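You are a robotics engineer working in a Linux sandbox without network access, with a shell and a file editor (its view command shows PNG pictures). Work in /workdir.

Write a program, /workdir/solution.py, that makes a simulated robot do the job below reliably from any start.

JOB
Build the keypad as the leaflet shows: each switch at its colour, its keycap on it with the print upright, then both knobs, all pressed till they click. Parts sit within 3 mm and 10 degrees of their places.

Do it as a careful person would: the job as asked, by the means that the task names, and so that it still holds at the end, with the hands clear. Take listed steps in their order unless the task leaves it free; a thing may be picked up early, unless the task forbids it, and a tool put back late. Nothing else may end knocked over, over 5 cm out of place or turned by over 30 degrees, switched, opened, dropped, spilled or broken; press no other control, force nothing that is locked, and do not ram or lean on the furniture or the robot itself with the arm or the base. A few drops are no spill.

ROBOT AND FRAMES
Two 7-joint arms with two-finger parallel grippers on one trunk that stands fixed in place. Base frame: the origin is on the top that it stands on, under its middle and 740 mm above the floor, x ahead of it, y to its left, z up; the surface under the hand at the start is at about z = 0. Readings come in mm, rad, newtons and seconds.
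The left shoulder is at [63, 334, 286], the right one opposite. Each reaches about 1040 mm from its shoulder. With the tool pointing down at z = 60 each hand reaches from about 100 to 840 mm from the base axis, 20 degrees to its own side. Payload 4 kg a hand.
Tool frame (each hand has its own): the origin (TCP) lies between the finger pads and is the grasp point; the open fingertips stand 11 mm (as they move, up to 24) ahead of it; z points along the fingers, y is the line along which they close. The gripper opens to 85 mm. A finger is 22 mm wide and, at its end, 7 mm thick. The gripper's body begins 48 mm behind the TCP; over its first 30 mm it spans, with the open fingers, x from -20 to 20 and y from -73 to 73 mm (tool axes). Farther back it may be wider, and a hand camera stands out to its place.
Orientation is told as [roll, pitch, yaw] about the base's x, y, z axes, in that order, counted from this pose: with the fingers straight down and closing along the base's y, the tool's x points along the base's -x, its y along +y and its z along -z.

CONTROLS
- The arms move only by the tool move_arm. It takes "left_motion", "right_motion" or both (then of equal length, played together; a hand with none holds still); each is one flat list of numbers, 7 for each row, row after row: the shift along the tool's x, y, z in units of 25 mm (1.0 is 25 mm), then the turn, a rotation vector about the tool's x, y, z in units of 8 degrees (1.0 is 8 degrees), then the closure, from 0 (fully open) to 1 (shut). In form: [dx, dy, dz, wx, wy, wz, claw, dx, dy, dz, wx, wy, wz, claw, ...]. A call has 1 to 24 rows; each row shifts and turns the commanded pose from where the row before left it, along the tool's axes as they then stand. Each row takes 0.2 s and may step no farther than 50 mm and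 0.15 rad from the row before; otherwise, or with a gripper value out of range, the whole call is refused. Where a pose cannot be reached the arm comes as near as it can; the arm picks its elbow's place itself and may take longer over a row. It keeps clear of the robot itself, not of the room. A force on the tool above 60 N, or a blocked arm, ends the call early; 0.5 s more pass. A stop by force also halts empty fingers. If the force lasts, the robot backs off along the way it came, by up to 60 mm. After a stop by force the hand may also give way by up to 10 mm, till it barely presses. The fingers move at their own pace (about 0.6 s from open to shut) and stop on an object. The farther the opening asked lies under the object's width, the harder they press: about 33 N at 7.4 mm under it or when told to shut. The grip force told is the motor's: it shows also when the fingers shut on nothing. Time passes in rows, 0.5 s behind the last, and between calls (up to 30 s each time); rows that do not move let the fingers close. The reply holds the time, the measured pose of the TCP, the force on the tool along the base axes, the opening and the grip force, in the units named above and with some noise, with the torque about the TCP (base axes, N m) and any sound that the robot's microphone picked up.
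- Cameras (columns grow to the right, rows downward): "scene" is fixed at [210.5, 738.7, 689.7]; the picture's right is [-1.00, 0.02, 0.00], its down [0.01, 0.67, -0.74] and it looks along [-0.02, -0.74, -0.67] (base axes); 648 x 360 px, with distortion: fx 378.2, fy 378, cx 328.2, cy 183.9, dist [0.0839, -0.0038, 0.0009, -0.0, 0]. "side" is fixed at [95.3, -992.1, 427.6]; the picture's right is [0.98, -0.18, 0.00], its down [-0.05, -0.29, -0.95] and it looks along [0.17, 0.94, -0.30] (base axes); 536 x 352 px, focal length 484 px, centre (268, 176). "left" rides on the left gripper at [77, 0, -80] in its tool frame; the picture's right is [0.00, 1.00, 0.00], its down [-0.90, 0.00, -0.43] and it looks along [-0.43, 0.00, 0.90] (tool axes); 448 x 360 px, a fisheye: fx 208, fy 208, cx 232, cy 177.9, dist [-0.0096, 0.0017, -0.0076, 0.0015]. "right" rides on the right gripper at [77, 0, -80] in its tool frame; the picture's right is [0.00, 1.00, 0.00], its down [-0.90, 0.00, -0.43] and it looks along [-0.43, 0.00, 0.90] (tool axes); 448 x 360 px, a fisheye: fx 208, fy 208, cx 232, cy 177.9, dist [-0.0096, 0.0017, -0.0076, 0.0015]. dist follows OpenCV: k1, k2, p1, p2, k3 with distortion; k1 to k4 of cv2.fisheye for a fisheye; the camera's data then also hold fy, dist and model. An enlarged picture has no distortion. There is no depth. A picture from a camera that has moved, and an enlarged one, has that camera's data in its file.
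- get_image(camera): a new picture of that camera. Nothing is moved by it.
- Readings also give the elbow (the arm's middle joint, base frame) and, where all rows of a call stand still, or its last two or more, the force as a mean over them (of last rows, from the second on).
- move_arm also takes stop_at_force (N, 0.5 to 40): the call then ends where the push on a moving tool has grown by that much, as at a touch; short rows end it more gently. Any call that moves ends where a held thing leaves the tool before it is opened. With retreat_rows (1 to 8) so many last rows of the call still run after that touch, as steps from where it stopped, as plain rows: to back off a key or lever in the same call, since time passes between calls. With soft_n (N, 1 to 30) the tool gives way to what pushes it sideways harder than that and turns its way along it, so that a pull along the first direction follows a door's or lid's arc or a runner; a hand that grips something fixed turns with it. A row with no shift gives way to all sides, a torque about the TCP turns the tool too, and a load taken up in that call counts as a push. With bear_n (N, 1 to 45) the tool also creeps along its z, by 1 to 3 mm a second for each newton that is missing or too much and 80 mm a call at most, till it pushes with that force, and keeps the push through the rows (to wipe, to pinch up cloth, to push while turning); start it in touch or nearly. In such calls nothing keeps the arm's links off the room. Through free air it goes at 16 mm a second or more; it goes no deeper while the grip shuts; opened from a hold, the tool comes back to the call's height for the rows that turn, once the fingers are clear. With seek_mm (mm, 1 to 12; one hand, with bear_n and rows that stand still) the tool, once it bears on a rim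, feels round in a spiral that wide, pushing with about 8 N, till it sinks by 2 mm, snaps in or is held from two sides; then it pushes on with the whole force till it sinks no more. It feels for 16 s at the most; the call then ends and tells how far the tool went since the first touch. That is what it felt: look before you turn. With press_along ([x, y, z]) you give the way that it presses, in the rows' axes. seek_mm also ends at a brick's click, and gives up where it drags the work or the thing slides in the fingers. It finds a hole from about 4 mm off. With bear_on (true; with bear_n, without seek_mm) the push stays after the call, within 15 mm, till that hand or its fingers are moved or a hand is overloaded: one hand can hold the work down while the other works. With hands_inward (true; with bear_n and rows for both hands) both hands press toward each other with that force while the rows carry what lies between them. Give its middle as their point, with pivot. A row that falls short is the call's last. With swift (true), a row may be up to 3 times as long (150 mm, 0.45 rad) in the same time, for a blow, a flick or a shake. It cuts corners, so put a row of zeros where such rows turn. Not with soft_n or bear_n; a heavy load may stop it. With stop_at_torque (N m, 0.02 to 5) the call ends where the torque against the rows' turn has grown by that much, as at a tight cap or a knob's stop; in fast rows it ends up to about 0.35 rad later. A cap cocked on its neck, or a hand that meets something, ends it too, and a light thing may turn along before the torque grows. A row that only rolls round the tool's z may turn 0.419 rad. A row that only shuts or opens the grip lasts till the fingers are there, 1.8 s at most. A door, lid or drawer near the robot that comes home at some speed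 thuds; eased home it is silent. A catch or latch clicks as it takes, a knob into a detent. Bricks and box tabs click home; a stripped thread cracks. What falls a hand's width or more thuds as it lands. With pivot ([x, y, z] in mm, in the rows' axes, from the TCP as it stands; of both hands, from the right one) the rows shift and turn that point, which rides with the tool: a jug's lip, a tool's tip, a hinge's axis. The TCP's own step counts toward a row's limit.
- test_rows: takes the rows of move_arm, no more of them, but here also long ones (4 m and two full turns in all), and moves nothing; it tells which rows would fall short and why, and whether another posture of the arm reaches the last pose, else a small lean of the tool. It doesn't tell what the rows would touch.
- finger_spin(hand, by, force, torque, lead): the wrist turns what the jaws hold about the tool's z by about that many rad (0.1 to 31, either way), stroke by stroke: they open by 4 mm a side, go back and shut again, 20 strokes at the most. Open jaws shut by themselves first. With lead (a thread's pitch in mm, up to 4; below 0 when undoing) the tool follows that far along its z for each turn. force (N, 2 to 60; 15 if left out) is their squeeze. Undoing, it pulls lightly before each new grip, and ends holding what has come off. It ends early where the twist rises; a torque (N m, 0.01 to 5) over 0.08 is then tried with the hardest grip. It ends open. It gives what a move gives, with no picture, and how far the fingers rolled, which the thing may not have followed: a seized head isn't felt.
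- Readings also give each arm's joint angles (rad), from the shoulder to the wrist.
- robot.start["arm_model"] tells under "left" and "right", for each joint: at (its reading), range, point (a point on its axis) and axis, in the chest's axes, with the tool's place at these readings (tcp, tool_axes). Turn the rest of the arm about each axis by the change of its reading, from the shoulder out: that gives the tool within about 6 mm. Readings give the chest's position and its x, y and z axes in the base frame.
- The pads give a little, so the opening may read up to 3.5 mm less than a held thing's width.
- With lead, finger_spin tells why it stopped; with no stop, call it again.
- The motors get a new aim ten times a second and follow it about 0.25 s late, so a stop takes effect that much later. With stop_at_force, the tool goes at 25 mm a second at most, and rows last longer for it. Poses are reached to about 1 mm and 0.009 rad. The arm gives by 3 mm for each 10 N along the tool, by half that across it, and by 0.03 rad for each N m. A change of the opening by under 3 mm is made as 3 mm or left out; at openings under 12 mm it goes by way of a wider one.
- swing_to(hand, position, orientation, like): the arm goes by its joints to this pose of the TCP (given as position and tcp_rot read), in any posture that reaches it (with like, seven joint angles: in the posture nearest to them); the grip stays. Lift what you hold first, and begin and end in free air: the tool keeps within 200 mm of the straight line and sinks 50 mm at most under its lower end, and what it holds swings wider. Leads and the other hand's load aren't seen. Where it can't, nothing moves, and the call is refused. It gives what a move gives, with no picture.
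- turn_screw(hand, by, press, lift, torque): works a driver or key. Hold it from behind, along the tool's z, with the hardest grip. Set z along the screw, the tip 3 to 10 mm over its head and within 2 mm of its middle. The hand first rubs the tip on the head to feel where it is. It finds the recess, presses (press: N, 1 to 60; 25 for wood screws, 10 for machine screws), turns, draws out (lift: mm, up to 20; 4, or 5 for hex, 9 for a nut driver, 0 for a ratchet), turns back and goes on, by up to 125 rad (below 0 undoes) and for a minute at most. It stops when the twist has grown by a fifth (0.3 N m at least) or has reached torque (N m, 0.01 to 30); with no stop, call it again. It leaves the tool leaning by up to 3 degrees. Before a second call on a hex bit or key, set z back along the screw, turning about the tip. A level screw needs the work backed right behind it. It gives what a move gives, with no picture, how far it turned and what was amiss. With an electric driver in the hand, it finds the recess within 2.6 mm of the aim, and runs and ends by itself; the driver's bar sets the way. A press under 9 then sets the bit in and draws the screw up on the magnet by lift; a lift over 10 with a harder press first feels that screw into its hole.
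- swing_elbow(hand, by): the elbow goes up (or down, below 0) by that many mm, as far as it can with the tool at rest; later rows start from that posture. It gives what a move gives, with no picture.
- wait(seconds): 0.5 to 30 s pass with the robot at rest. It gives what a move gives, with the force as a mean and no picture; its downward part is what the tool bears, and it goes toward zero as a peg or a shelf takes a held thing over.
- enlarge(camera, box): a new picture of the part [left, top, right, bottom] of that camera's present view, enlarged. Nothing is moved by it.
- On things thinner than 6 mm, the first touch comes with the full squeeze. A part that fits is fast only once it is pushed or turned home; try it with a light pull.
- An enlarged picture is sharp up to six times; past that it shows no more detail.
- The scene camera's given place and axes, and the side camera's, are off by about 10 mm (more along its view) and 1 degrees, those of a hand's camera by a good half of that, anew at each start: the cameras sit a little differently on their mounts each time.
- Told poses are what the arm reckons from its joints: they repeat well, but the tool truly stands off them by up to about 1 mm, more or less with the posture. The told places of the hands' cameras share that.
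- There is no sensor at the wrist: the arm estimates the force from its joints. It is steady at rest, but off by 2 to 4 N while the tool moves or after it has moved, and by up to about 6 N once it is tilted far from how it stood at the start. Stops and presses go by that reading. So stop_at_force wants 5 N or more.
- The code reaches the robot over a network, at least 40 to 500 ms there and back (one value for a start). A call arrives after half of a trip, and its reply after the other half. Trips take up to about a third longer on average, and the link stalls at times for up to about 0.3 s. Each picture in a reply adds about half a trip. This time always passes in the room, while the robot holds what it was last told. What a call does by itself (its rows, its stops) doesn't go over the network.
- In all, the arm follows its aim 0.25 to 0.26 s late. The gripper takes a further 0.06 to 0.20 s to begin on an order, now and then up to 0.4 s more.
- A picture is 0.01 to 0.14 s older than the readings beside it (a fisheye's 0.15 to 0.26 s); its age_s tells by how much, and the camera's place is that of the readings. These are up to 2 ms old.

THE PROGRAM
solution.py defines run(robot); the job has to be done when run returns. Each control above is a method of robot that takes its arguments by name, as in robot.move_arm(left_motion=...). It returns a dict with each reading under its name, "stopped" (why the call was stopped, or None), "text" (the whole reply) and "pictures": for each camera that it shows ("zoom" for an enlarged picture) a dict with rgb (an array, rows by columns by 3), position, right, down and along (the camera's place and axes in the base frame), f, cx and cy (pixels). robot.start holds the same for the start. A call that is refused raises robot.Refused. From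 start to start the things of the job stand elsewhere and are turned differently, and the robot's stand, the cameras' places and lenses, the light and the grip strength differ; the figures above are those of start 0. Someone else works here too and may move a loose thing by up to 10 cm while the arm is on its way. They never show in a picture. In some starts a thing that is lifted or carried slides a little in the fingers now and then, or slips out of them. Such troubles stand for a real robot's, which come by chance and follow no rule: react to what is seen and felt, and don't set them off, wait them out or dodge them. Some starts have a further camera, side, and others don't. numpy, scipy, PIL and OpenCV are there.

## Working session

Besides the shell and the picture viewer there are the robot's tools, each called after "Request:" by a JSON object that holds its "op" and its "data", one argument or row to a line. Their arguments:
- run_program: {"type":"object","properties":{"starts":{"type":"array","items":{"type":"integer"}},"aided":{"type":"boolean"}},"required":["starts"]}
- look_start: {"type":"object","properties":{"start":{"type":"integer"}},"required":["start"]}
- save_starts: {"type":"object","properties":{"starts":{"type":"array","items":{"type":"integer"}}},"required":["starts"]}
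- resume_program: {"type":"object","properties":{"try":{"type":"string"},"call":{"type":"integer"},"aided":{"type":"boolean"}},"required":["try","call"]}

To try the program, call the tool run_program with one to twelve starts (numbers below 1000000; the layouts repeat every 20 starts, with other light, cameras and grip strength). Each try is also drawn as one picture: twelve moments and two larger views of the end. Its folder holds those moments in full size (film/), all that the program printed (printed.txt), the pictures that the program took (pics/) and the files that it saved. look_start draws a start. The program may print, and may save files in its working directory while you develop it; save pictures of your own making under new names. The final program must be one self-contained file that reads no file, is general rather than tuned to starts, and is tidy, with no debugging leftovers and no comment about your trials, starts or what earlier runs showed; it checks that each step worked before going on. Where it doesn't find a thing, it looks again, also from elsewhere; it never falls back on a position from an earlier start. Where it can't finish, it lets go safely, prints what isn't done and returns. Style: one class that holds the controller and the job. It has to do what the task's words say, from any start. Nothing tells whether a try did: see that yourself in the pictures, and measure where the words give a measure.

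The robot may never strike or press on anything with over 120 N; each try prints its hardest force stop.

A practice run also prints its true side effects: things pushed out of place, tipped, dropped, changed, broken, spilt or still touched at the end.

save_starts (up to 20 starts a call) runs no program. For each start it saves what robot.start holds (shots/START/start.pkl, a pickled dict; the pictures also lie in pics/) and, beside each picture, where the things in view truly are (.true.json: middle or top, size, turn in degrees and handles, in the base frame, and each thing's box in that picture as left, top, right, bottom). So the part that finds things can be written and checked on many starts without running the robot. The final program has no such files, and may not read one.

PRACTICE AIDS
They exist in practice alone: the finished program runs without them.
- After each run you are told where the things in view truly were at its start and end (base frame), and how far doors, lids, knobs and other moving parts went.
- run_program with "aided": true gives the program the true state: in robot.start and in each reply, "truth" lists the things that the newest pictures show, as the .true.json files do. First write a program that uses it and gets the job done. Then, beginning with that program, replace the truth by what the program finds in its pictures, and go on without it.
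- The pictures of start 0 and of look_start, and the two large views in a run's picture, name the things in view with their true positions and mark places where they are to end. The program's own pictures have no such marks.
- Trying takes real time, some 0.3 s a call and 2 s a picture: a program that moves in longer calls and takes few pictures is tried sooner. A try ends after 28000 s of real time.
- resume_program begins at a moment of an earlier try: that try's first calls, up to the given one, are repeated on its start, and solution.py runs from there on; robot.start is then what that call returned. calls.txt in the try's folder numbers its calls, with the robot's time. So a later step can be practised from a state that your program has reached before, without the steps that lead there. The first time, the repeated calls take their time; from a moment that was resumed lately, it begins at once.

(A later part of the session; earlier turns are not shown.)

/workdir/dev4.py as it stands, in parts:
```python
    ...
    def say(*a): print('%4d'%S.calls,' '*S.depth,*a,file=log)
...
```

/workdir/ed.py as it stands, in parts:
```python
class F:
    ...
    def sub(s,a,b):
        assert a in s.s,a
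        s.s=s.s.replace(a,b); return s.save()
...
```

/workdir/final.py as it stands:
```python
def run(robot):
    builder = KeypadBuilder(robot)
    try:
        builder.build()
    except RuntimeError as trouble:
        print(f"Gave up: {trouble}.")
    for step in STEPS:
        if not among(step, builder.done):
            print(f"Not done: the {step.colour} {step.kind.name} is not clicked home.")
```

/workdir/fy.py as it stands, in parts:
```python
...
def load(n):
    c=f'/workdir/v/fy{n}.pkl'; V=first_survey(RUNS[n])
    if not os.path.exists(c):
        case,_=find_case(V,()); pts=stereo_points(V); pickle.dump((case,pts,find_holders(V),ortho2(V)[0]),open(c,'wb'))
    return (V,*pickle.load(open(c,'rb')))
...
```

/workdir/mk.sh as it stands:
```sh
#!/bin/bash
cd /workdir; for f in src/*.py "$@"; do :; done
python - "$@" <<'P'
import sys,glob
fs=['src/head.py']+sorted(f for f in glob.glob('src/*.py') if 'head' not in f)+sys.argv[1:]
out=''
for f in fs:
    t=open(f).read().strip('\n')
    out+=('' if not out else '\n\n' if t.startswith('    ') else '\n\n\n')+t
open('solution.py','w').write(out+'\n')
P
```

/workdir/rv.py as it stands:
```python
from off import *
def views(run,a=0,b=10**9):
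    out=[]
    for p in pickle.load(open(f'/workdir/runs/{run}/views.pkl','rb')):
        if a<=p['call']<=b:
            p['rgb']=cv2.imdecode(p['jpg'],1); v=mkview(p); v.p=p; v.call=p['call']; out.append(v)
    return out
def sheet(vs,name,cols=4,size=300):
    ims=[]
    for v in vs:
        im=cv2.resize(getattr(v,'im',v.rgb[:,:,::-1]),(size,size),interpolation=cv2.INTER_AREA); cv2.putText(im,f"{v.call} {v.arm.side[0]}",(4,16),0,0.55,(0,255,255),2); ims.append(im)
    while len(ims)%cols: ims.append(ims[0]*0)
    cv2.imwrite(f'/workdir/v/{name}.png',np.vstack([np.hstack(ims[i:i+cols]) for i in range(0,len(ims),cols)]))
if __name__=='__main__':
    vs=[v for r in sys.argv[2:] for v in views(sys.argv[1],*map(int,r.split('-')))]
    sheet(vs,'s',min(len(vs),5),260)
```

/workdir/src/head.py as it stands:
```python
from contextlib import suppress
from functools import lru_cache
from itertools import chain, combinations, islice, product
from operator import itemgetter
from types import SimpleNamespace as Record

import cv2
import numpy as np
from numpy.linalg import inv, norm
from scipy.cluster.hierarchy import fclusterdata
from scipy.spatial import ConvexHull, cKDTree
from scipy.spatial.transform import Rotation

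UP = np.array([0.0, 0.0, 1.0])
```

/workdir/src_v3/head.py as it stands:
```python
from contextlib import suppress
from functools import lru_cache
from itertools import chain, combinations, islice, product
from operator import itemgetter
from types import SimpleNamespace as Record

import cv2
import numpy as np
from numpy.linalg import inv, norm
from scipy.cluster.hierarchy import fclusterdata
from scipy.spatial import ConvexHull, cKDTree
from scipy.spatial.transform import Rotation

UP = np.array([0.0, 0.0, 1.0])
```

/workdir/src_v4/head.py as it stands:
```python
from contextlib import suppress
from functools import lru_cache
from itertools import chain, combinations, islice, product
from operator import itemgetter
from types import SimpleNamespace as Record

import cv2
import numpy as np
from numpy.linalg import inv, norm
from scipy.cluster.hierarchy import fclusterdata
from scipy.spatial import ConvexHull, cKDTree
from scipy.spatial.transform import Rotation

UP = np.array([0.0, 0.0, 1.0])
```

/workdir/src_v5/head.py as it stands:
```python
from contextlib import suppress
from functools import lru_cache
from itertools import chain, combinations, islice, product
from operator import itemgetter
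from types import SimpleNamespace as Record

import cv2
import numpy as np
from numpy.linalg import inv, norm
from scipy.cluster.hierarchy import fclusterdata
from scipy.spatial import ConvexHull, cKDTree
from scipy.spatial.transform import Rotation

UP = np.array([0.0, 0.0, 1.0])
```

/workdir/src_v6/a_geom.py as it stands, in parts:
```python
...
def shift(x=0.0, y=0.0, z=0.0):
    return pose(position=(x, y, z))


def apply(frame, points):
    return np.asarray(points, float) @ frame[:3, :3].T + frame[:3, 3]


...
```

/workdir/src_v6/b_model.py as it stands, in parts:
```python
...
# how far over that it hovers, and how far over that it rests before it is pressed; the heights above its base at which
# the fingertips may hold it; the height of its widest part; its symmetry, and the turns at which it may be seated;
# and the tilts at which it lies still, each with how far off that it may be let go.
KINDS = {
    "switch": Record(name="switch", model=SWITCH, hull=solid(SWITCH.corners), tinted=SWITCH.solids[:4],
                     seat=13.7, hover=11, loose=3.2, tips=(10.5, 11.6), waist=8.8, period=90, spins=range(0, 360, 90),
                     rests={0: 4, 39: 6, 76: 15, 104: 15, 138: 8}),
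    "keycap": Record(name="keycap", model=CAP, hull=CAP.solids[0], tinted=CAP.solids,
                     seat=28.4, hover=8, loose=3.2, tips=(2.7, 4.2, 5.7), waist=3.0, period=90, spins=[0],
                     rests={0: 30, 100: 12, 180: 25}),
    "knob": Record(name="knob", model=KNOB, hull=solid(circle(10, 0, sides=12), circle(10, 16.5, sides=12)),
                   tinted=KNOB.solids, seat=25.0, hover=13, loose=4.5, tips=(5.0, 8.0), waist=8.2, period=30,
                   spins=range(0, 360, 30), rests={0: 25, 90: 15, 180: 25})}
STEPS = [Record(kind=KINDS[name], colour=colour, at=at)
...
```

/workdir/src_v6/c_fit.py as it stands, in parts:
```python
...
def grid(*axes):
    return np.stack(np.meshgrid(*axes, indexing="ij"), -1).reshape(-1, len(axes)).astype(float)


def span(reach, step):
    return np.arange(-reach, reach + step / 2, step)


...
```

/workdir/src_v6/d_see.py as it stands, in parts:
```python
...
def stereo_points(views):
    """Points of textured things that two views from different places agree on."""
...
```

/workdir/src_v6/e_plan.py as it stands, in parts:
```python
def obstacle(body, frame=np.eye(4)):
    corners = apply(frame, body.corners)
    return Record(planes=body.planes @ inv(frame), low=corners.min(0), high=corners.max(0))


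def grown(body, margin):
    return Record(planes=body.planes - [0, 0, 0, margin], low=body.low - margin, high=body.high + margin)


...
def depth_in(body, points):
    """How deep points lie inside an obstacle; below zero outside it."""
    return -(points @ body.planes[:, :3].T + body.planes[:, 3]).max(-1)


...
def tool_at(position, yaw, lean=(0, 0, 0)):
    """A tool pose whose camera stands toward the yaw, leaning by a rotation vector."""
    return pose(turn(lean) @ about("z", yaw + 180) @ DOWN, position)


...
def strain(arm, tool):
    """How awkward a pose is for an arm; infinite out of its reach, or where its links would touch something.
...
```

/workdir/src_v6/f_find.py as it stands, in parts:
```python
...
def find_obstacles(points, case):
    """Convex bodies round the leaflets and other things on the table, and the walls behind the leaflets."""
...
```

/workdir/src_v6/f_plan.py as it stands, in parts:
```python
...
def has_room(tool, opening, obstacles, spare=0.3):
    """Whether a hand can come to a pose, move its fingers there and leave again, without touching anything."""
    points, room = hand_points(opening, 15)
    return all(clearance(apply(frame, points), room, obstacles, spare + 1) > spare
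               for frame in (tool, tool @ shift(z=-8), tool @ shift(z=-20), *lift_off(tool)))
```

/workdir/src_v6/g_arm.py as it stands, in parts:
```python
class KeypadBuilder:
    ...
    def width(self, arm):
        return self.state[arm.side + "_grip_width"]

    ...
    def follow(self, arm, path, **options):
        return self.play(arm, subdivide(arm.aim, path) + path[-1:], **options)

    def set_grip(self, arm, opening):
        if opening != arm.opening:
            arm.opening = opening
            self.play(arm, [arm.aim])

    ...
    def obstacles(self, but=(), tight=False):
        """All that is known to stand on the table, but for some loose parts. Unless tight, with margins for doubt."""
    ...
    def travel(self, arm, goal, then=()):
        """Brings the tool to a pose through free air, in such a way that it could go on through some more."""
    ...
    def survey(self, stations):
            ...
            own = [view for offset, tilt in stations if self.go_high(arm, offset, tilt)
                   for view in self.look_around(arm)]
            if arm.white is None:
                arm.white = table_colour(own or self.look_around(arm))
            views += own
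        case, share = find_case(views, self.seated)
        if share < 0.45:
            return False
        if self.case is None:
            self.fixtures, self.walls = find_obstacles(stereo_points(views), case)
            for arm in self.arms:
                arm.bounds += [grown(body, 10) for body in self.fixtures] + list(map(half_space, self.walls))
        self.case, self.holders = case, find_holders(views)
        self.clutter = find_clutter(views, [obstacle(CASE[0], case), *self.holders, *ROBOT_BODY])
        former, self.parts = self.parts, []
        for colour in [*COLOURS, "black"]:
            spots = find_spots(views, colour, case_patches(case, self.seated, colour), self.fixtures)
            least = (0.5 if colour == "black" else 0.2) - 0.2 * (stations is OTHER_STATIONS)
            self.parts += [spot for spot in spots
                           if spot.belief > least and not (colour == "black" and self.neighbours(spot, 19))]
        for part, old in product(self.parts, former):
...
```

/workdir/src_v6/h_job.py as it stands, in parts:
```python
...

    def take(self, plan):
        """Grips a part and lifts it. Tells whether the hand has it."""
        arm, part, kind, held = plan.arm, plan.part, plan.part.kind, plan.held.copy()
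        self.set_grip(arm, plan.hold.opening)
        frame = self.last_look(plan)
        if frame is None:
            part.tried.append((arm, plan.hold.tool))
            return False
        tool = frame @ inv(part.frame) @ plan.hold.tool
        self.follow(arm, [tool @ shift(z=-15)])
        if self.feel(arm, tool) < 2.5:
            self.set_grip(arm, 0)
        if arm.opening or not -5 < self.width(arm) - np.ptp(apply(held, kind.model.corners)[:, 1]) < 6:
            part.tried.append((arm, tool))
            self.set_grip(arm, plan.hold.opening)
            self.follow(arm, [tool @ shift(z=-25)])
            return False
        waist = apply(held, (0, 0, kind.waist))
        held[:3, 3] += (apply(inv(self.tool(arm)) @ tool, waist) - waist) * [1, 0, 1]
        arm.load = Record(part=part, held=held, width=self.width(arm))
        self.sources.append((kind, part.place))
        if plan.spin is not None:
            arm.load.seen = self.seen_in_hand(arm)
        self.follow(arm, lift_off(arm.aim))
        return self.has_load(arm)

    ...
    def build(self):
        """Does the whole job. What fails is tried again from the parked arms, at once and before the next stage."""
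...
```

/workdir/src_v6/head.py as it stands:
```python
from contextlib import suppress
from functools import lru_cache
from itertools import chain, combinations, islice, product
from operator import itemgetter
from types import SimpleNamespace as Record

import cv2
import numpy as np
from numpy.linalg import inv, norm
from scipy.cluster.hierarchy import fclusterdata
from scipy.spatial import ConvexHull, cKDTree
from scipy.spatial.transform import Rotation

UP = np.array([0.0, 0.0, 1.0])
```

View /workdir/v/s.png

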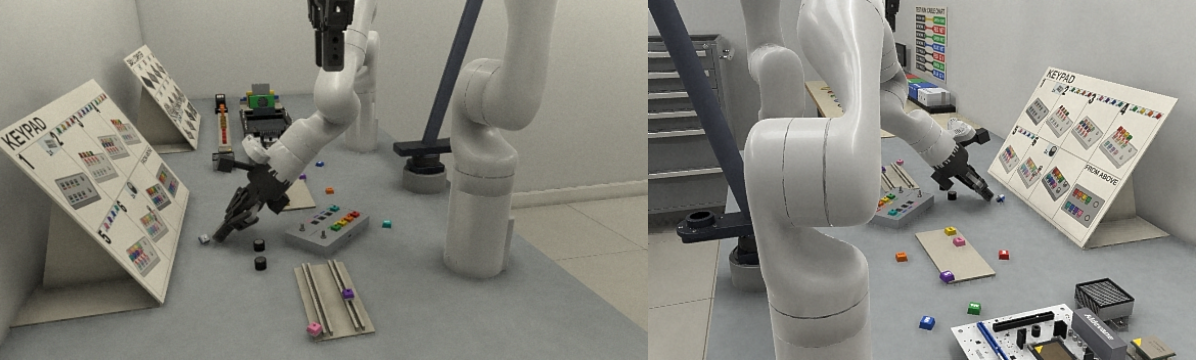

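```bash
cd /workdir && cat ed.py off.py | head -50; sed -n '/wrapf(.fit_case/,$p' dev2.py; cat fx.py | head -30
```

```text
class F:
    def __init__(s,n): s.n='/workdir/'+(n if '/' in n or n in('dev.py','final.py','sm.py') else 'src/'+n); s.s=open(s.n).read()
    def sub(s,a,b):
        assert a in s.s,a
        s.s=s.s.replace(a,b); return s.save()
    def cut(s,a,b,new):
        i=s.s.index(a); j=s.s.index(b,i) if b else len(s.s)
        s.s=s.s[:i]+new+s.s[j:]; return s.save()
    def save(s): open(s.n,'w').write(s.s); return s
# offline helpers on top of the real code
import pickle,glob,sys,os,time
for _f in ['/workdir/src/head.py']+sorted(f for f in glob.glob('/workdir/src/[a-f]_*.py')): exec(compile(open(_f).read(),_f,'exec'))
from mont import mont
from truth import truth
np.set_printoptions(suppress=True,linewidth=200,precision=2)
def p6(T): return np.r_[T[:3,3],np.degrees(Rotation.from_matrix(T[:3,:3]).as_rotvec())].round(2)
def draw(v,model,T,im=None,col=(0,255,0),screens=(),r=10):
    im=v.rgb[:,:,::-1].copy() if im is None else im
    for u in visible_marks(v,model,T,screens)[1]: cv2.circle(im,tuple((u*16).astype(int)),r,col,-1,cv2.LINE_AA,4)
    return im
def survey(s,verbose=False):
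    d=pickle.load(open(f'/workdir/runs/009_start{s}/survey.pkl','rb')); arms={h:Record(side=h,mount=MOUNT,white=np.ones(3)) for h in SHOULDERS}
    for h,a in arms.items():
        c=f'/workdir/v/mount{s}{h}.npy'
        if os.path.exists(c) and not verbose: a.mount=np.load(c); continue
        vs=[new_view(p,p['tool'],p['opening'],a) for p in d if p['tag']=='cal' and p['side']==h]
        t=time.time(); a.mount,sh=find_mount(vs); np.save(c,a.mount)
        if verbose: print(s,h,p6(inv(MOUNT)@a.mount),round(sh,2),[p6(inv(a.mount)@find_mount(vs[i:i+2])[0]) for i in (0,2)],round(time.time()-t,1))
    V=[new_view(p,p['tool'],p['opening'],arms[p['side']]) for p in d if p['tag']=='tile']
    if 'table_colour' in globals():
        for a in arms.values(): a.white=table_colour([v for v in V if v.arm is a])
    return V
SS=(0,1,2,3,5,6,9,12,13,17)
def mkview(p):
    a=Record(side=p['side'],mount=p['mount'],white=p['white']); v=new_view(p,p['tool'],p['opening'],a); v.truth=p.get('truth'); return v
def near(s):
    d=pickle.load(open(f'/workdir/runs/010_start{s}/near.pkl','rb'))
    for e in d: e['views']=[mkview(p) for p in e['views']]; e['s']=s
    return d
NS=(0,1,2,3,5,10,12,17)
def true_of(e):
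    T=[t for t in truth(e['s']).values() if t['name'].startswith(e['colour']) and norm(np.array(t['centre'])-e['place'])<20]
    return T[0] if T else None
    wrapf('fit_case',lambda r,a:short(r))
    pic=k.picture; keep=[]
    def picture(arm,c,h):
        v=pic(arm,c,h); S.pics+=1
        keep.append(dict(call=S.calls,jpg=cv2.imencode('.jpg',v.rgb,[1,97])[1],f=v.f,cx=v.centre[0],cy=v.centre[1],tool=k.tool(arm),opening=k.width(arm),side=arm.side,mount=arm.mount,white=arm.white,truth=S.last.get('truth'),case=k.case,seated=k.seated,held=arm.load and arm.load.held))
        return v
    k.picture=picture
    rng=np.random.default_rng(int(abs(robot.start['left_position'][0])*10)); feel0=k.feel; dropped=set()
    def feel(arm,goal,force=7,step=2.0):
        if step==1.0 and arm.load and (key:=(arm.load.part.colour,arm.load.part.kind.name)) not in dropped:
            dropped.add(key)
            if rng.random()<0.5:
                d=rng.normal(0,1,2)*rng.choice([2,8,20]); say('DROP',*d.round(1))
                k.follow(arm,[shift(0,0,rng.uniform(8,40))@arm.aim]); k.follow(arm,[shift(*d)@arm.aim]); k.set_grip(arm,30); k.follow(arm,[shift(z=25)@arm.aim]); k.set_grip(arm,0); k.follow(arm,[arm.aim]); return 9
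        return feel0(arm,goal,force,step)
    k.feel=feel
    try:
        k.build(); un=[s for s in STEPS if not among(s,k.done)]; print('undone',[short(s) for s in un],'calls',S.calls,'real',round(time.time()-S.t0))
    except Exception:
        print(traceback.format_exc()[-260:]); say(traceback.format_exc())
    np.save('joints.npy',np.array(J)); print('cpu',round(time.process_time()))
    pickle.dump(keep,open('views.pkl','wb'))
from rv import *
def first_survey(run):
    L=open(f'runs/{run}/log.txt').read().split('\n')
    a=next(int(l[:4]) for l in L if l[5:].strip().startswith('survey')); b=next(int(l[:4]) for l in L if '= survey' in l)
    V=views(run,a,b); arms={}
    for v in V: v.arm=arms.setdefault(v.arm.side,v.arm)
    for a in arms.values(): a.white=table_colour([v for v in V if v.arm is a])
    return V
def ortho(V,k=0.55):
    xs,ys=np.arange(760,-60,-1/k),np.arange(620,-560,-1/k); pts=np.stack([*np.meshgrid(xs,ys,indexing='ij'),np.zeros((len(xs),len(ys)))],-1)
    im=np.zeros(pts.shape,np.uint8); best=np.zeros(pts.shape[:2])
    for v in V:
        d=pts-v.eye; q=shows(v,pts)*(-d[...,2]/norm(d,axis=2)); s=sample(v.rgb,project(v,pts)[0]); m=q>best; im[m]=s[m]; best=np.maximum(best,q)
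    return im[:,:,::-1].copy(),lambda p:(int((620-p[1])*k),int((760-p[0])*k))
def outline(im,P,body,z,col):
    g=grid(np.arange(-60,760,4),np.arange(-560,620,4),[z]); g=g[depth_in(body,g)>0]
    if len(g)>2: cv2.polylines(im,[cv2.convexHull(np.array([P(p) for p in g]))],True,col,1)
if __name__=='__main__':
    ims=[]
    for run in sys.argv[1:]:
        V=first_survey(run); case,_=find_case(V,()); pts=stereo_points(V); F,W=find_obstacles(pts,case); im,P=ortho(V)
        for b in F+ROBOT_BODY[:2]: outline(im,P,b,10,(0,0,255)); outline(im,P,b,100,(255,0,255))
        for p in pts[pts[:,2]>28]: cv2.circle(im,P(p),1,(0,255,255) if p[2]>70 else (255,255,0),-1)
        cv2.putText(im,run,(4,16),0,0.6,(0,255,255),2); ims.append(im)
    cv2.imwrite('v/s.png',np.vstack([np.hstack(ims[i:i+2]) for i in range(0,len(ims),2)]))
```

```bash
cd /workdir && cat > fw.py <<'E'
from rv import *
def surveys(run):
    L=open(f'runs/{run}/log.txt').read().split('\n')
    A=[int(l[:4]) for l in L if l[5:].strip().startswith('survey')]; B=[int(l[:4]) for l in L if '= survey' in l]
    return list(zip(A,B))
g=grid(np.arange(0,760,6),np.arange(-560,620,6),[10,100,200,300])
for d in sorted(glob.glob('runs/02[0-9]*')+glob.glob('runs/03[01]*')):
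    run=d[5:]
    if not os.path.exists(d+'/views.pkl'): continue
    S=surveys(run)
    if len(S)<2: continue
    allv=views(run); out=[]; case=next(v.p['case'] for v in allv if v.p['case'] is not None)
    for a,b in S[:4]:
        V=[v for v in allv if a<=v.call<=b]; F,W=find_obstacles(stereo_points(V),case)
        ins=np.any([depth_in(x,g)>0 for x in F] or [np.zeros(len(g),bool)],axis=0); big=np.any([depth_in(x,g)>-10 for x in F] or [np.zeros(len(g),bool)],axis=0)
        if not out: i0,b0=ins,big
        out.append(f"{len(V)}v F{len(F)} W{len(W)} lost{(i0&~big).sum()} new{(ins&~b0).sum()}" if out else f"F{len(F)} W{len(W)} n{ins.sum()}")
    print(run,' | '.join(out),flush=True)
E
timeout 560 python fw.py
```

```text
bash: 10991 Killed                     timeout 560 python fw.py
```

```bash
cd /workdir && python - <<'E'
s=open('fw.py').read()
s=s.replace("allv=views(run); out=[]; case=next(v.p['case'] for v in allv if v.p['case'] is not None)","out=[]; case=next(p['case'] for p in pickle.load(open(d+'/views.pkl','rb')) if p['case'] is not None)")
s=s.replace("V=[v for v in allv if a<=v.call<=b];","V=None; V=views(run,a,b);")
open('fw.py','w').write(s)
E
timeout 560 python fw.py; free -g | head -2
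```

```text
021_start37 F3 W2 n5489 | 61v F3 W2 lost19 new76 | 85v F3 W2 lost66 new210 | 61v F3 W2 lost52 new331
021_start38 F3 W2 n4971 | 61v F3 W2 lost93 new52 | 61v F3 W2 lost33 new255
022_start32 F3 W2 n5591 | 61v F3 W2 lost0 new21 | 61v F3 W2 lost0 new30 | 60v F3 W2 lost0 new0
022_start39 F3 W2 n6373 | 61v F5 W2 lost275 new58 | 60v F4 W2 lost119 new129 | 61v F5 W2 lost288 new132
024_start42 F3 W2 n6370 | 61v F3 W2 lost12 new12 | 18v F1 W1 lost2614 new0 | 24v F1 W1 lost5127 new0
026_start45 F3 W2 n3708 | 61v F3 W2 lost0 new16
027_start50 F3 W2 n5712 | 61v F3 W2 lost3 new0
027_start54 F3 W2 n5762 | 61v F3 W2 lost39 new7 | 61v F3 W2 lost0 new131 | 85v F3 W2 lost140 new122
027_start55 F3 W2 n5947 | 61v F3 W2 lost0 new311 | 61v F3 W2 lost23 new32 | 85v F3 W2 lost247 new67
028_start24 F4 W2 n5608 | 61v F3 W2 lost92 new0 | 60v F3 W2 lost76 new134 | 60v F3 W2 lost173 new15
028_start28 F3 W2 n6721 | 61v F3 W2 lost165 new0 | 61v F3 W2 lost187 new307 | 60v F3 W2 lost162 new0
028_start33 F3 W2 n5456 | 61v F3 W2 lost0 new4 | 60v F3 W2 lost0 new0 | 61v F3 W2 lost123 new0
028_start55 F4 W2 n6170 | 61v F5 W2 lost176 new13 | 61v F3 W2 lost179 new0 | 60v F4 W2 lost287 new154
030_start56 F4 W2 n6398 | 61v F3 W2 lost127 new188 | 61v F4 W2 lost56 new11 | 60v F3 W2 lost101 new0
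031_start56 F3 W2 n6299 | 60v F3 W2 lost133 new0 | 60v F3 W2 lost56 new0
               total        used        free      shared  buff/cache   available
Mem:               3           0           3           0           0           3
```

```bash
cd /workdir && grep -ln "def survey\|def take\|^KINDS" src/* && python - <<'E'
from ed import F
import glob
def where(t): return F(next(f for f in glob.glob('src/*.py') if t in open(f).read()))
where('def survey').sub("""        if self.case is None:
            self.fixtures, self.walls = find_obstacles(stereo_points(views), case)
            for arm in self.arms:
                arm.bounds += [grown(body, 10) for body in self.fixtures] + list(map(half_space, self.walls))
""","""        fixtures, walls = find_obstacles(stereo_points(views), case)
        if len(walls) >= len(self.walls):
            self.fixtures, self.walls = fixtures, walls
            for arm in self.arms:
                arm.bounds[1:] = [grown(body, 10) for body in fixtures] + list(map(half_space, walls))
""")
where('def take').sub("""        if arm.opening or not -5 < self.width(arm) - np.ptp(apply(held, kind.model.corners)[:, 1]) < 6:
""","""        excess = self.width(arm) - np.ptp(apply(held, kind.model.corners)[:, 1])
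        if arm.opening or not -5 - kind.stroke * abs(held[1, 2]) < excess < 6:
""")
f=where('KINDS = {')
f.sub("""# the fingertips may hold it; the height of its widest part; its symmetry, and the turns at which it may be seated;
# and the tilts at which it lies still, each with how far off that it may be let go.""","""# the fingertips may hold it; the height of its widest part; its symmetry, and the turns at which it may be seated;
# how far it gives along its axis; and the tilts at which it lies still, each with how far off that it may be let go.""")
f.sub("rests={0: 4, 39","stroke=4, rests={0: 4, 39").sub("rests={0: 30","stroke=0, rests={0: 30").sub("rests={0: 25","stroke=0, rests={0: 25")

s=open('dev.py').read()
hook='''    rng=np.random.default_rng(int(abs(robot.start['left_position'][0])*10+time.time())); ins0=k.insert; dropped=set()
    def insert(arm,step,spin):
        key=(step.colour,step.at,step.kind.name)
        if key not in dropped and rng.random()<0.3:
            dropped.add(key); P=grid(np.arange(40,600,5),span(420,5),[8]); load=arm.load
            groups=dict(leaf=k.fixtures,body=ROBOT_BODY[1:2]+ROBOT_BODY[3:],case=[obstacle(CASE[0],k.case)],holder=k.holders,clutter=k.clutter)
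            dist={n:np.min([-depth_in(b,P-[0,0,5]) for b in g],axis=0) for n,g in groups.items() if g}
            for _ in range(30):
                n=rng.choice(list(dist)); ok=(abs(dist[n]-(10 if n=='holder' else 22))<9)&(np.min(list(dist.values()),axis=0)>(-5 if n=='holder' else 10))&(norm(P-k.case[:3,3],axis=1)<330)
                if not ok.any(): continue
                p=P[ok][rng.integers(ok.sum())]; tool=tool_at(p+[0,0,rng.uniform(45,60)],rng.uniform(0,360),np.r_[rng.normal(0,0.35,2),0])
                tool=shift(*(p-apply(tool@load.held,(0,0,8)))*[1,1,0])@tool
                if strain(arm,tool)<3 and has_room(tool,GAPE,k.obstacles(but=[load.part]),3) and k.travel(arm,tool):
                    say('DROP',n,p[:2].round()); k.set_grip(arm,30); k.follow(arm,[arm.aim@shift(z=-18)]); k.set_grip(arm,0); k.follow(arm,[arm.aim]); break
        return ins0(arm,step,spin)
    k.insert=insert
    try:
        k.build();'''
open('dev5.py','w').write(s.replace("    try:\n        k.build();",hook))
E
awk 'length>120' src/*.py; sed -i 's/^x//' dev4.py; ./mk.sh dev4.py && python -c "import solution"
```

```text
src/b_model.py
src/g_arm.py
src/h_job.py
```

Request:
{"op": "resume_program", "data": {
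  "try": "029_start56",
  "call": 517
}}

```text
start 56: the program ran to its end; ended at 1194 s after 414 calls; force stops 1, the hardest at 60 N; side effects: none; picture: runs/033_start56/film.png
truly, at the start (base frame, mm): keypad case middle [272.0, 175.0, 18.0], turned 41.0 degrees; red key switch middle [372.0, 389.0, 9.0], turned 10.0 degrees; red keycap middle [397.0, -66.0, 5.0], turned -114.0 degrees; orange key switch middle [135.0, 324.0, 9.0], turned 83.0 degrees; orange keycap middle [226.0, -18.0, 5.0], turned -4.0 degrees; yellow key switch middle [389.0, 316.0, 8.0], turned -177.0 degrees; yellow keycap middle [337.0, 36.0, 11.0], turned -84.0 degrees; green key switch middle [119.0, 422.0, 9.0], turned 123.0 degrees; green keycap middle [285.0, -192.0, 5.0], turned 148.0 degrees; teal key switch middle [199.0, 339.0, 9.0], turned 103.0 degrees; teal keycap middle [153.0, 171.0, 5.0], turned 156.0 degrees; blue key switch middle [317.0, 347.0, 13.0], turned 82.0 degrees; blue keycap middle [210.0, -202.0, 5.0], turned 51.0 degrees; purple key switch middle [293.0, 392.0, 18.0], turned -90.0 degrees; purple keycap middle [275.0, -109.0, 11.0], turned -170.0 degrees; pink key switch middle [354.0, 447.0, 13.0], turned -138.0 degrees
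truly, at the end (base frame, mm): keypad case middle [272.0, 174.0, 18.0], turned 42.0 degrees; red key switch middle [215.0, 156.0, 23.0], turned 132.0 degrees; red keycap middle [397.0, -66.0, 5.0], turned -114.0 degrees; orange key switch middle [232.0, 171.0, 23.0], turned 42.0 degrees; orange keycap middle [226.0, -18.0, 5.0], turned -4.0 degrees; yellow key switch middle [248.0, 186.0, 23.0], turned 42.0 degrees; yellow keycap middle [337.0, 36.0, 11.0], turned -84.0 degrees; green key switch middle [264.0, 200.0, 23.0], turned 42.0 degrees; green keycap middle [285.0, -192.0, 5.0], turned 148.0 degrees; teal key switch middle [247.0, 121.0, 23.0], turned 132.0 degrees; teal keycap middle [153.0, 171.0, 5.0], turned 156.0 degrees; blue key switch middle [264.0, 135.0, 23.0], turned -138.0 degrees; blue keycap middle [210.0, -202.0, 5.0], turned 51.0 degrees; purple key switch middle [293.0, 392.0, 18.0], turned -90.0 degrees; purple keycap middle [275.0, -109.0, 11.0], turned -170.0 degrees; pink key switch middle [354.0, 447.0, 13.0], turned -138.0 degrees
undone ['red-switch', 'orange-switch', 'yellow-switch', 'green-switch', 'teal-switch', 'purple-switch', 'pink-switch', 'red-keycap', 'orange-keycap', 'yellow-keycap', 'green-keycap', 'teal-keycap', 'blue-keycap', 'purple-keycap', 'pink-keycap', 'black-knob', 'black-knob'] calls 414 real 497
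cpu 116
```

```bash
cd /workdir && grep -v "fit_case\|feel" runs/033_start56/log.txt | cut -c1-190 | sed -n '6,200p' | grep -v "^ *[0-9]* *> .* \[\]$"
```

```text
 107  = survey -> True
 107  fit blue-switch
 110   SW swing_to right [ 0.2 -0.1  0.5  1.7  0.   1.5  0.3] -> [-0.4 -0.1  0.   1.7  0.   1.5  0.4] [38.1, -327.0, 705.9] None
 117   . identify (switch [483.1 159.8   9.3  93.6  68.7 -73.2] 0.80)
 117   = inspect blue@[481. 152.   7.] switch T104 -> True
 123   = choose blue@[481. 152.   7.] switch T104 blue-switch -> PLAN right blue lean15 yaw178 open26 cost4.6 held[ -6.    8.8  26.3  75.7 -58.1  58.1] spinNone goal[325. 108.  36.] gl0 T90
 123   take PLAN right blue lean15 yaw178 open26 cost4.6 held[ -6.    8.8  26.3  75.7 -58.1  58.1] spinNone goal[325. 108.  36.] gl0 T90
 135    > right [468.9, 153.2, 37.0] F [1.5, 1.1, 4.5] w 13.9  ['stopped in row 1 (right hand): the force on the tool passed its limit at 60 N (the readings are from after the stop); the com
 138   = take -> False
 148   . identify (switch [486.4 157.1  14.3 119.1  88.2 -45.9] 0.78)
 148   = inspect blue@[485. 151.   8.] switch T138 -> True
 148   = choose blue@[485. 151.   8.] switch T138 blue-switch -> None
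 150   = choose blue@[485. 151.   8.] switch T138 blue-switch -> PLAN right blue lean60 yaw43 open30 cost1.6 held[   8.6    0.    28.2    0.  -102.2    0. ] spinNone goal[338.  91.  29.] gl3
 150   take PLAN right blue lean60 yaw43 open30 cost1.6 held[   8.6    0.    28.2    0.  -102.2    0. ] spinNone goal[338.  91.  29.] gl38 T40
 163   = take -> False
 170   SW swing_to right [ 0.5 -0.1  0.8  1.7  0.1  1.5  0.3] -> [-0.4 -0.1 -0.   1.7  0.   1.5  0.4] [37.0, -325.9, 706.0] None
 177   . identify (switch [483.9 176.1   5.4  49.7  63.2 -64.1] 0.81)
 177   = inspect blue@[486. 168.   8.] switch T75 -> True
 177   = choose blue@[486. 168.   8.] switch T75 blue-switch -> None
 179   = choose blue@[486. 168.   8.] switch T75 blue-switch -> PLAN right blue lean15 yaw-166 open30 cost0.8 held[ -0.    8.8  23.8  75.7 -58.2  58.2] spinNone goal[330. 105.  33.] gl0 T90
 179   take PLAN right blue lean15 yaw-166 open30 cost0.8 held[ -0.    8.8  23.8  75.7 -58.2  58.2] spinNone goal[330. 105.  33.] gl0 T90
 191   = take -> True
 191   put_down right blue-switch ([330.  105.   33.3 127.3 127.3   0. ])
 206   . identify (switch [ 340.8  106.     6.  -109.5    1.4  141.1] 0.84)
 206   = inspect blue@[332. 106.   8.] switch T76 -> True
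 208   = choose blue@[332. 106.   8.] switch T76 blue-switch -> PLAN right blue lean30 yaw-2 open26 cost0.0 held[   6.3    0.    27.5   -0.  -134.4    0. ] spinNone goal[361. 122.  29.] gl6 
 208   take PLAN right blue lean30 yaw-2 open26 cost0.0 held[   6.3    0.    27.5   -0.  -134.4    0. ] spinNone goal[361. 122.  29.] gl6 T40
 220   = take -> True
 220   put_down right blue-switch ([361.1 121.9  29.2 153.1  88.4  -8. ])
 235   . identify (switch [ 362.9  125.1    0.7   39.2   22.6 -115.2] 0.86)
 235   = inspect blue@[360. 120.   8.] switch T38 -> True
 237   = choose blue@[360. 120.   8.] switch T38 blue-switch -> PLAN right blue lean38 yaw60 open26 cost0.0 held[ -0.   -0.   34.8   0.  180.   -0. ] spin180 goal[263. 136.  49.] gl0 T0
 237   take PLAN right blue lean38 yaw60 open26 cost0.0 held[ -0.   -0.   34.8   0.  180.   -0. ] spin180 goal[263. 136.  49.] gl0 T0
 248    = seen_in_hand right -> ([   0.2   -0.    35.2    0.2 -179.6   -0.2] 0.87)
 249   = take -> True
 249   insert right blue-switch 180
 254    > right [262.8, 134.8, 64.4] F [0.7, -0.4, 0.1] w 0.0  ['stopped in row 2 (right hand): the held thing left the tool; the commanded pose is now the measured one']
 257   = is_in right blue-switch -> False
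 258   = is_in right blue-switch -> False
 258   = secure right blue-switch -> False
 258   survey ((210 -15) (80 -15) (80 30) (190 30))
 264    SW swing_to left [-0.  -0.  -0.4  1.7 -0.1  1.7 -0.4] -> [ 0.2 -0.  -0.2  1.7 -0.1  1.7 -0.4] [41.9, 339.9, 706.0] None
 307    SW swing_to right [-0.  -0.  -0.4  1.7 -0.1  1.7 -0.4] -> [ 0.2 -0.  -0.2  1.7 -0.1  1.7 -0.4] [43.0, -338.9, 705.9] None
 345   = survey -> True
 353   . identify (switch [244.9 165.1  37.1 107.9  97.8 -41.9] 0.72)
 353   = inspect blue@[244. 159.  31.] switch T137 -> True
 355   = choose blue@[244. 159.  31.] switch T137 blue-switch -> PLAN right blue lean60 yaw84 open22 cost2.9 held[   8.6    0.    28.2    0.  -102.6    0. ] spinNone goal[338.  91.  29.] gl3
 355   take PLAN right blue lean60 yaw84 open22 cost2.9 held[   8.6    0.    28.2    0.  -102.6    0. ] spinNone goal[338.  91.  29.] gl38 T39
 366   = take -> True
 366   put_down right blue-switch ([ 338.1   91.    28.8 -133.8   77.3   46.1])
 381   . identify (switch [333.   99.8   1.2 -37.8  22.1 115.5] 0.84)
 381   = inspect blue@[330. 104.   8.] switch T36 -> True
 383   = choose blue@[330. 104.   8.] switch T36 blue-switch -> PLAN right blue lean36 yaw-60 open26 cost0.0 held[  0.   -0.   34.8  -0.  180.    0. ] spin180 goal[264. 136.  48.] gl0 T0
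 383   take PLAN right blue lean36 yaw-60 open26 cost0.0 held[  0.   -0.   34.8  -0.  180.    0. ] spin180 goal[264. 136.  48.] gl0 T0
 394    = seen_in_hand right -> ([   0.4    0.    34.8    0.6 -178.9    0.5] 0.89)
 395   = take -> True
 395   insert right blue-switch 180
 404    = seen_in_hand right -> ([   0.4    0.    34.7    0.6 -179.     0.4] 0.80)
 406    > right [263.2, 135.2, 50.0] F [0.2, -0.4, 1.1] w 13.7 7 ['stopped in row 15 (rig']
 407    > right [263.2, 134.8, 48.7] F [0.3, -0.4, 0.9] w 13.7 25 ['heard: snap', 'stopped in row 12 (rig']
 410   = is_in right blue-switch -> True
 410   = secure right blue-switch -> True
 410  = fit -> True
```

```bash
cd /workdir && ./mk.sh dev5.py && python -c "import solution"
```

```text
(no output)
```

Request:
{"op": "run_program", "data": {
  "starts": [63,64,65,66]
}}

```text
start 63: the program ran to its end; ended at 1896 s after 1711 calls; force stops 0; side effects: none; picture: runs/034_start63/film.png
truly, at the start (base frame, mm): keypad case middle [236.0, 84.0, 18.0], turned 143.0 degrees; red key switch middle [351.0, 334.0, 14.0], turned -44.0 degrees; red keycap middle [479.0, -85.0, 5.0], turned -86.0 degrees; orange key switch middle [170.0, 194.0, 9.0], turned 84.0 degrees; orange keycap middle [113.0, -71.0, 5.0], turned -177.0 degrees; yellow key switch middle [435.0, 211.0, 8.0], turned 158.0 degrees; yellow keycap middle [341.0, -36.0, 9.0], turned -103.0 degrees; green key switch middle [231.0, 337.0, 9.0], turned -29.0 degrees; green keycap middle [220.0, -238.0, 5.0], turned -140.0 degrees; teal key switch middle [256.0, 251.0, 9.0], turned -123.0 degrees; teal keycap middle [293.0, -64.0, 11.0], turned -95.0 degrees; blue key switch middle [352.0, 260.0, 13.0], turned 85.0 degrees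; blue keycap middle [365.0, -258.0, 5.0], turned -130.0 degrees; purple key switch middle [157.0, 293.0, 9.0], turned 77.0 degrees; purple keycap middle [293.0, -152.0, 11.0], turned -2.0 degrees; pink key switch middle [393.0, 387.0, 9.0], turned -107.0 degrees
truly, at the end (base frame, mm): keypad case middle [234.0, 81.0, 18.0], turned 143.0 degrees; red key switch middle [262.0, 29.0, 23.0], turned 143.0 degrees; red keycap middle [262.0, 29.0, 33.0], turned 143.0 degrees; orange key switch middle [245.0, 42.0, 23.0], turned 53.0 degrees; orange keycap middle [245.0, 42.0, 33.0], turned 143.0 degrees; yellow key switch middle [227.0, 55.0, 23.0], turned -37.0 degrees; yellow keycap middle [227.0, 55.0, 33.0], turned 144.0 degrees; green key switch middle [209.0, 68.0, 23.0], turned -36.0 degrees; green keycap middle [209.0, 68.0, 33.0], turned 143.0 degrees; teal key switch middle [291.0, 67.0, 23.0], turned -127.0 degrees; teal keycap middle [291.0, 67.0, 33.0], turned 143.0 degrees; blue key switch middle [273.0, 80.0, 23.0], turned 53.0 degrees; blue keycap middle [273.0, 80.0, 33.0], turned 143.0 degrees; purple key switch middle [256.0, 93.0, 23.0], turned -127.0 degrees; purple keycap middle [256.0, 93.0, 33.0], turned 143.0 degrees; pink key switch middle [238.0, 107.0, 23.0], turned -127.0 degrees
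undone [] calls 1711 real 1617
cpu 243

start 64: the program ran to its end; ended at 2001 s after 1863 calls; force stops 0; side effects: none; picture: runs/034_start64/film.png
truly, at the start (base frame, mm): keypad case middle [284.0, 80.0, 18.0], turned -176.0 degrees; red key switch middle [436.0, 251.0, 9.0], turned 14.0 degrees; red keycap middle [321.0, -124.0, 11.0], turned -155.0 degrees; orange key switch middle [161.0, 129.0, 9.0], turned 25.0 degrees; orange keycap middle [278.0, -87.0, 11.0], turned 50.0 degrees; yellow key switch middle [390.0, 186.0, 9.0], turned 61.0 degrees; yellow keycap middle [413.0, -15.0, 5.0], turned 152.0 degrees; green key switch middle [280.0, 417.0, 9.0], turned 147.0 degrees; green keycap middle [172.0, -87.0, 5.0], turned -62.0 degrees; teal key switch middle [181.0, 224.0, 9.0], turned -101.0 degrees; teal keycap middle [167.0, -40.0, 5.0], turned -151.0 degrees; blue key switch middle [392.0, 254.0, 9.0], turned 102.0 degrees; blue keycap middle [469.0, -144.0, 5.0], turned -115.0 degrees; purple key switch middle [249.0, 301.0, 9.0], turned -98.0 degrees; purple keycap middle [215.0, -73.0, 5.0], turned 5.0 degrees; pink key switch middle [450.0, 376.0, 9.0], turned 15.0 degrees
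truly, at the end (base frame, mm): keypad case middle [281.0, 79.0, 18.0], turned -176.0 degrees; red key switch middle [337.0, 57.0, 23.0], turned 94.0 degrees; red keycap middle [337.0, 57.0, 33.0], turned -176.0 degrees; orange key switch middle [315.0, 56.0, 23.0], turned 4.0 degrees; orange keycap middle [315.0, 56.0, 33.0], turned -176.0 degrees; yellow key switch middle [293.0, 54.0, 23.0], turned 93.0 degrees; yellow keycap middle [293.0, 54.0, 33.0], turned -176.0 degrees; green key switch middle [271.0, 53.0, 23.0], turned 4.0 degrees; green keycap middle [271.0, 53.0, 33.0], turned -176.0 degrees; teal key switch middle [333.0, 105.0, 23.0], turned -86.0 degrees; teal keycap middle [333.0, 105.0, 33.0], turned -176.0 degrees; blue key switch middle [312.0, 104.0, 23.0], turned -176.0 degrees; blue keycap middle [312.0, 104.0, 33.0], turned -176.0 degrees; purple key switch middle [290.0, 102.0, 23.0], turned -86.0 degrees; purple keycap middle [290.0, 102.0, 33.0], turned -176.0 degrees; pink key switch middle [268.0, 101.0, 23.0], turned 94.0 degrees
undone [] calls 1863 real 1627
cpu 247

start 65: the program ran to its end; ended at 2716 s after 2497 calls; force stops 0; side effects: none; picture: runs/034_start65/film.png
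truly, at the start (base frame, mm): keypad case middle [482.0, -4.0, 18.0], turned 6.0 degrees; red key switch middle [266.0, 53.0, 18.0], turned 8.0 degrees; red keycap middle [753.0, 42.0, 11.0], turned -2.0 degrees; orange key switch middle [271.0, -102.0, 9.0], turned 127.0 degrees; orange keycap middle [550.0, -163.0, 5.0], turned 63.0 degrees; yellow key switch middle [353.0, 65.0, 18.0], turned 8.0 degrees; yellow keycap middle [595.0, -46.0, 5.0], turned -127.0 degrees; green key switch middle [100.0, 25.0, 9.0], turned -158.0 degrees; green keycap middle [789.0, -34.0, 8.0], turned -123.0 degrees; teal key switch middle [407.0, -117.0, 9.0], turned -103.0 degrees; teal keycap middle [482.0, -150.0, 5.0], turned -93.0 degrees; blue key switch middle [317.0, 41.0, 12.0], turned -161.0 degrees; blue keycap middle [797.0, 38.0, 11.0], turned -1.0 degrees; purple key switch middle [381.0, -166.0, 9.0], turned 40.0 degrees; purple keycap middle [612.0, -183.0, 5.0], turned -112.0 degrees; pink key switch middle [206.0, 62.0, 13.0], turned 156.0 degrees
truly, at the end (base frame, mm): keypad case middle [479.0, -7.0, 18.0], turned 7.0 degrees; red key switch middle [422.0, 12.0, 23.0], turned 7.0 degrees; red keycap middle [422.0, 12.0, 33.0], turned 7.0 degrees; orange key switch middle [444.0, 14.0, 23.0], turned 97.0 degrees; orange keycap middle [444.0, 14.0, 33.0], turned 7.0 degrees; yellow key switch middle [466.0, 17.0, 23.0], turned 7.0 degrees; yellow keycap middle [466.0, 17.0, 33.0], turned 7.0 degrees; green key switch middle [488.0, 20.0, 23.0], turned -83.0 degrees; green keycap middle [488.0, 20.0, 33.0], turned 7.0 degrees; teal key switch middle [428.0, -36.0, 23.0], turned -173.0 degrees; teal keycap middle [428.0, -36.0, 33.0], turned 7.0 degrees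; blue key switch middle [450.0, -33.0, 23.0], turned 7.0 degrees; blue keycap middle [450.0, -33.0, 33.0], turned 7.0 degrees; purple key switch middle [471.0, -31.0, 23.0], turned 7.0 degrees; purple keycap middle [471.0, -31.0, 33.0], turned 7.0 degrees; pink key switch middle [493.0, -28.0, 23.0], turned 7.0 degrees
undone [] calls 2497 real 2065
cpu 308

start 66: the program ran to its end; ended at 1657 s after 1463 calls; force stops 0; side effects: none; picture: runs/034_start66/film.png
truly, at the start (base frame, mm): keypad case middle [303.0, 122.0, 18.0], turned 174.0 degrees; red key switch middle [393.0, 229.0, 9.0], turned -95.0 degrees; red keycap middle [337.0, -102.0, 11.0], turned -87.0 degrees; orange key switch middle [174.0, 328.0, 9.0], turned 23.0 degrees; orange keycap middle [216.0, 34.0, 5.0], turned 33.0 degrees; yellow key switch middle [386.0, 274.0, 9.0], turned -175.0 degrees; yellow keycap middle [425.0, -3.0, 5.0], turned -54.0 degrees; green key switch middle [131.0, 335.0, 9.0], turned 94.0 degrees; green keycap middle [158.0, -154.0, 5.0], turned -24.0 degrees; teal key switch middle [169.0, 166.0, 9.0], turned 110.0 degrees; teal keycap middle [169.0, 44.0, 5.0], turned 7.0 degrees; blue key switch middle [316.0, 298.0, 13.0], turned 111.0 degrees; blue keycap middle [277.0, -228.0, 5.0], turned -180.0 degrees; purple key switch middle [195.0, 277.0, 9.0], turned -46.0 degrees; purple keycap middle [269.0, -109.0, 10.0], turned 103.0 degrees; pink key switch middle [373.0, 441.0, 9.0], turned 27.0 degrees
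truly, at the end (base frame, mm): keypad case middle [301.0, 119.0, 18.0], turned 174.0 degrees; red key switch middle [352.0, 88.0, 23.0], turned -96.0 degrees; red keycap middle [352.0, 88.0, 33.0], turned 174.0 degrees; orange key switch middle [330.0, 91.0, 23.0], turned -6.0 degrees; orange keycap middle [330.0, 91.0, 33.0], turned 174.0 degrees; yellow key switch middle [308.0, 93.0, 23.0], turned 174.0 degrees; yellow keycap middle [308.0, 93.0, 33.0], turned 174.0 degrees; green key switch middle [286.0, 95.0, 23.0], turned -96.0 degrees; green keycap middle [286.0, 95.0, 33.0], turned 174.0 degrees; teal key switch middle [357.0, 136.0, 23.0], turned 84.0 degrees; teal keycap middle [357.0, 136.0, 33.0], turned 174.0 degrees; blue key switch middle [335.0, 138.0, 23.0], turned 84.0 degrees; blue keycap middle [335.0, 138.0, 33.0], turned 174.0 degrees; purple key switch middle [313.0, 141.0, 23.0], turned -96.0 degrees; purple keycap middle [313.0, 141.0, 33.0], turned 174.0 degrees; pink key switch middle [291.0, 143.0, 23.0], turned -96.0 degrees
undone [] calls 1463 real 1417
cpu 196
```

```bash
cd /workdir && python sm.py runs/034_start* | grep -v "plain:\|^cpu" | grep "DROP\|==\|!" | cut -c1-230
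```

```text
== runs/034_start63 short 1 undone [] calls 1711 real 1617
   112 red-switch  i L41 T! SEC! i R30 P i R37 d0.7 *25
   250 yellow-switch  i i R T! i R P i R30 P i R36 d1.0 *25
   624 orange-keycap  i L DROP case [295. 135.] ISIN! ISIN! SEC! I! S! i R30 P i R45 P i R d0.1 *25
   993 purple-keycap  i L DROP clutter [515. -35.] ISIN! ISIN! SEC! I! S! i C! R15 P i R45 P i R d0.8 *25
   1213 pink-keycap  i R DROP case [335.  45.] ISIN! ISIN! SEC! I! S! i R30 P i R30 P i R d0.7 *40
   1445 black-knob  i R DROP case [340.  70.] ISIN! ISIN! SEC! I! S! i R30 P i R30 P i R d1.3 tips! *40
== runs/034_start64 short 0 undone [] calls 1863 real 1627
   214 yellow-switch  i R DROP case [300. 150.] ISIN! ISIN! SEC! I! S! i i R P i R30 P i R37 d1.0 *25
   556 blue-switch  i R DROP case [370. 105.] ISIN! ISIN! SEC! I! S! i i R15 P i R30 P i R36 d1.2 *25
   911 orange-keycap  i L DROP case [360.  20.] ISIN! ISIN! SEC! I! S! i R P i R45 P i R {stopped in row 5 (right hand): SLIP} SEC! i R d0.7 *25
   1372 purple-keycap  i L DROP holder [265. 175.] ISIN! ISIN! SEC! I! S! i R30 P i R15 P i R d0.6 *25
   1632 black-knob  i R DROP case [215.   5.] ISIN! ISIN! SEC! I! S! i R d0.6 *40
== runs/034_start65 short 0 undone [] calls 2497 real 2065
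   289 teal-switch  i R DROP holder [365. -15.] ISIN! ISIN! SEC! I! S! i R15 P i R37 d1.4 *25
   493 blue-switch  i R15 P i R37 DROP holder [185.  50.] ISIN! ISIN! SEC! I! S! i R15 P i R35 d1.3 *25
   779 pink-switch  i S! S! i i R P i R30 P i R36 DROP leaf [545. 190.] ISIN! ISIN! SEC! I! S! i R30 P i R30 P S! i R37 d0.9 *25
   1528 yellow-keycap  i R DROP case [465. -75.] ISIN! ISIN! SEC! I! S! i R P i R d0.5 *25
   1827 blue-keycap  i L30 P i L DROP case [545.  65.] ISIN! ISIN! SEC! I! S! i L30 P i R45 P i R d1.2 *25
   2130 purple-keycap  i R DROP case [410. -90.] ISIN! ISIN! SEC! I! S! i R30 P i R45 P i R d0.8 *25
   2454 black-knob  i L d0.7 tips! *40
== runs/034_start66 short 6 undone [] calls 1463 real 1417
   421 pink-switch  i i L DROP case [325. 185.] ISIN! ISIN! SEC! I! S! i L30 P i R35 d1.0 *25
   672 orange-keycap  i i R DROP case [390. 100.] ISIN! ISIN! SEC! I! S! i i R30 P i R15 P i R d0.0 *25
   923 yellow-keycap  i R DROP holder [ 375. -170.] ISIN! ISIN! SEC! I! S! i R30 P i R15 P i R d0.8 *25
   1382 black-knob  i R d1.6 tips! *40
   1422 black-knob  i R d1.2 tips! *40
```

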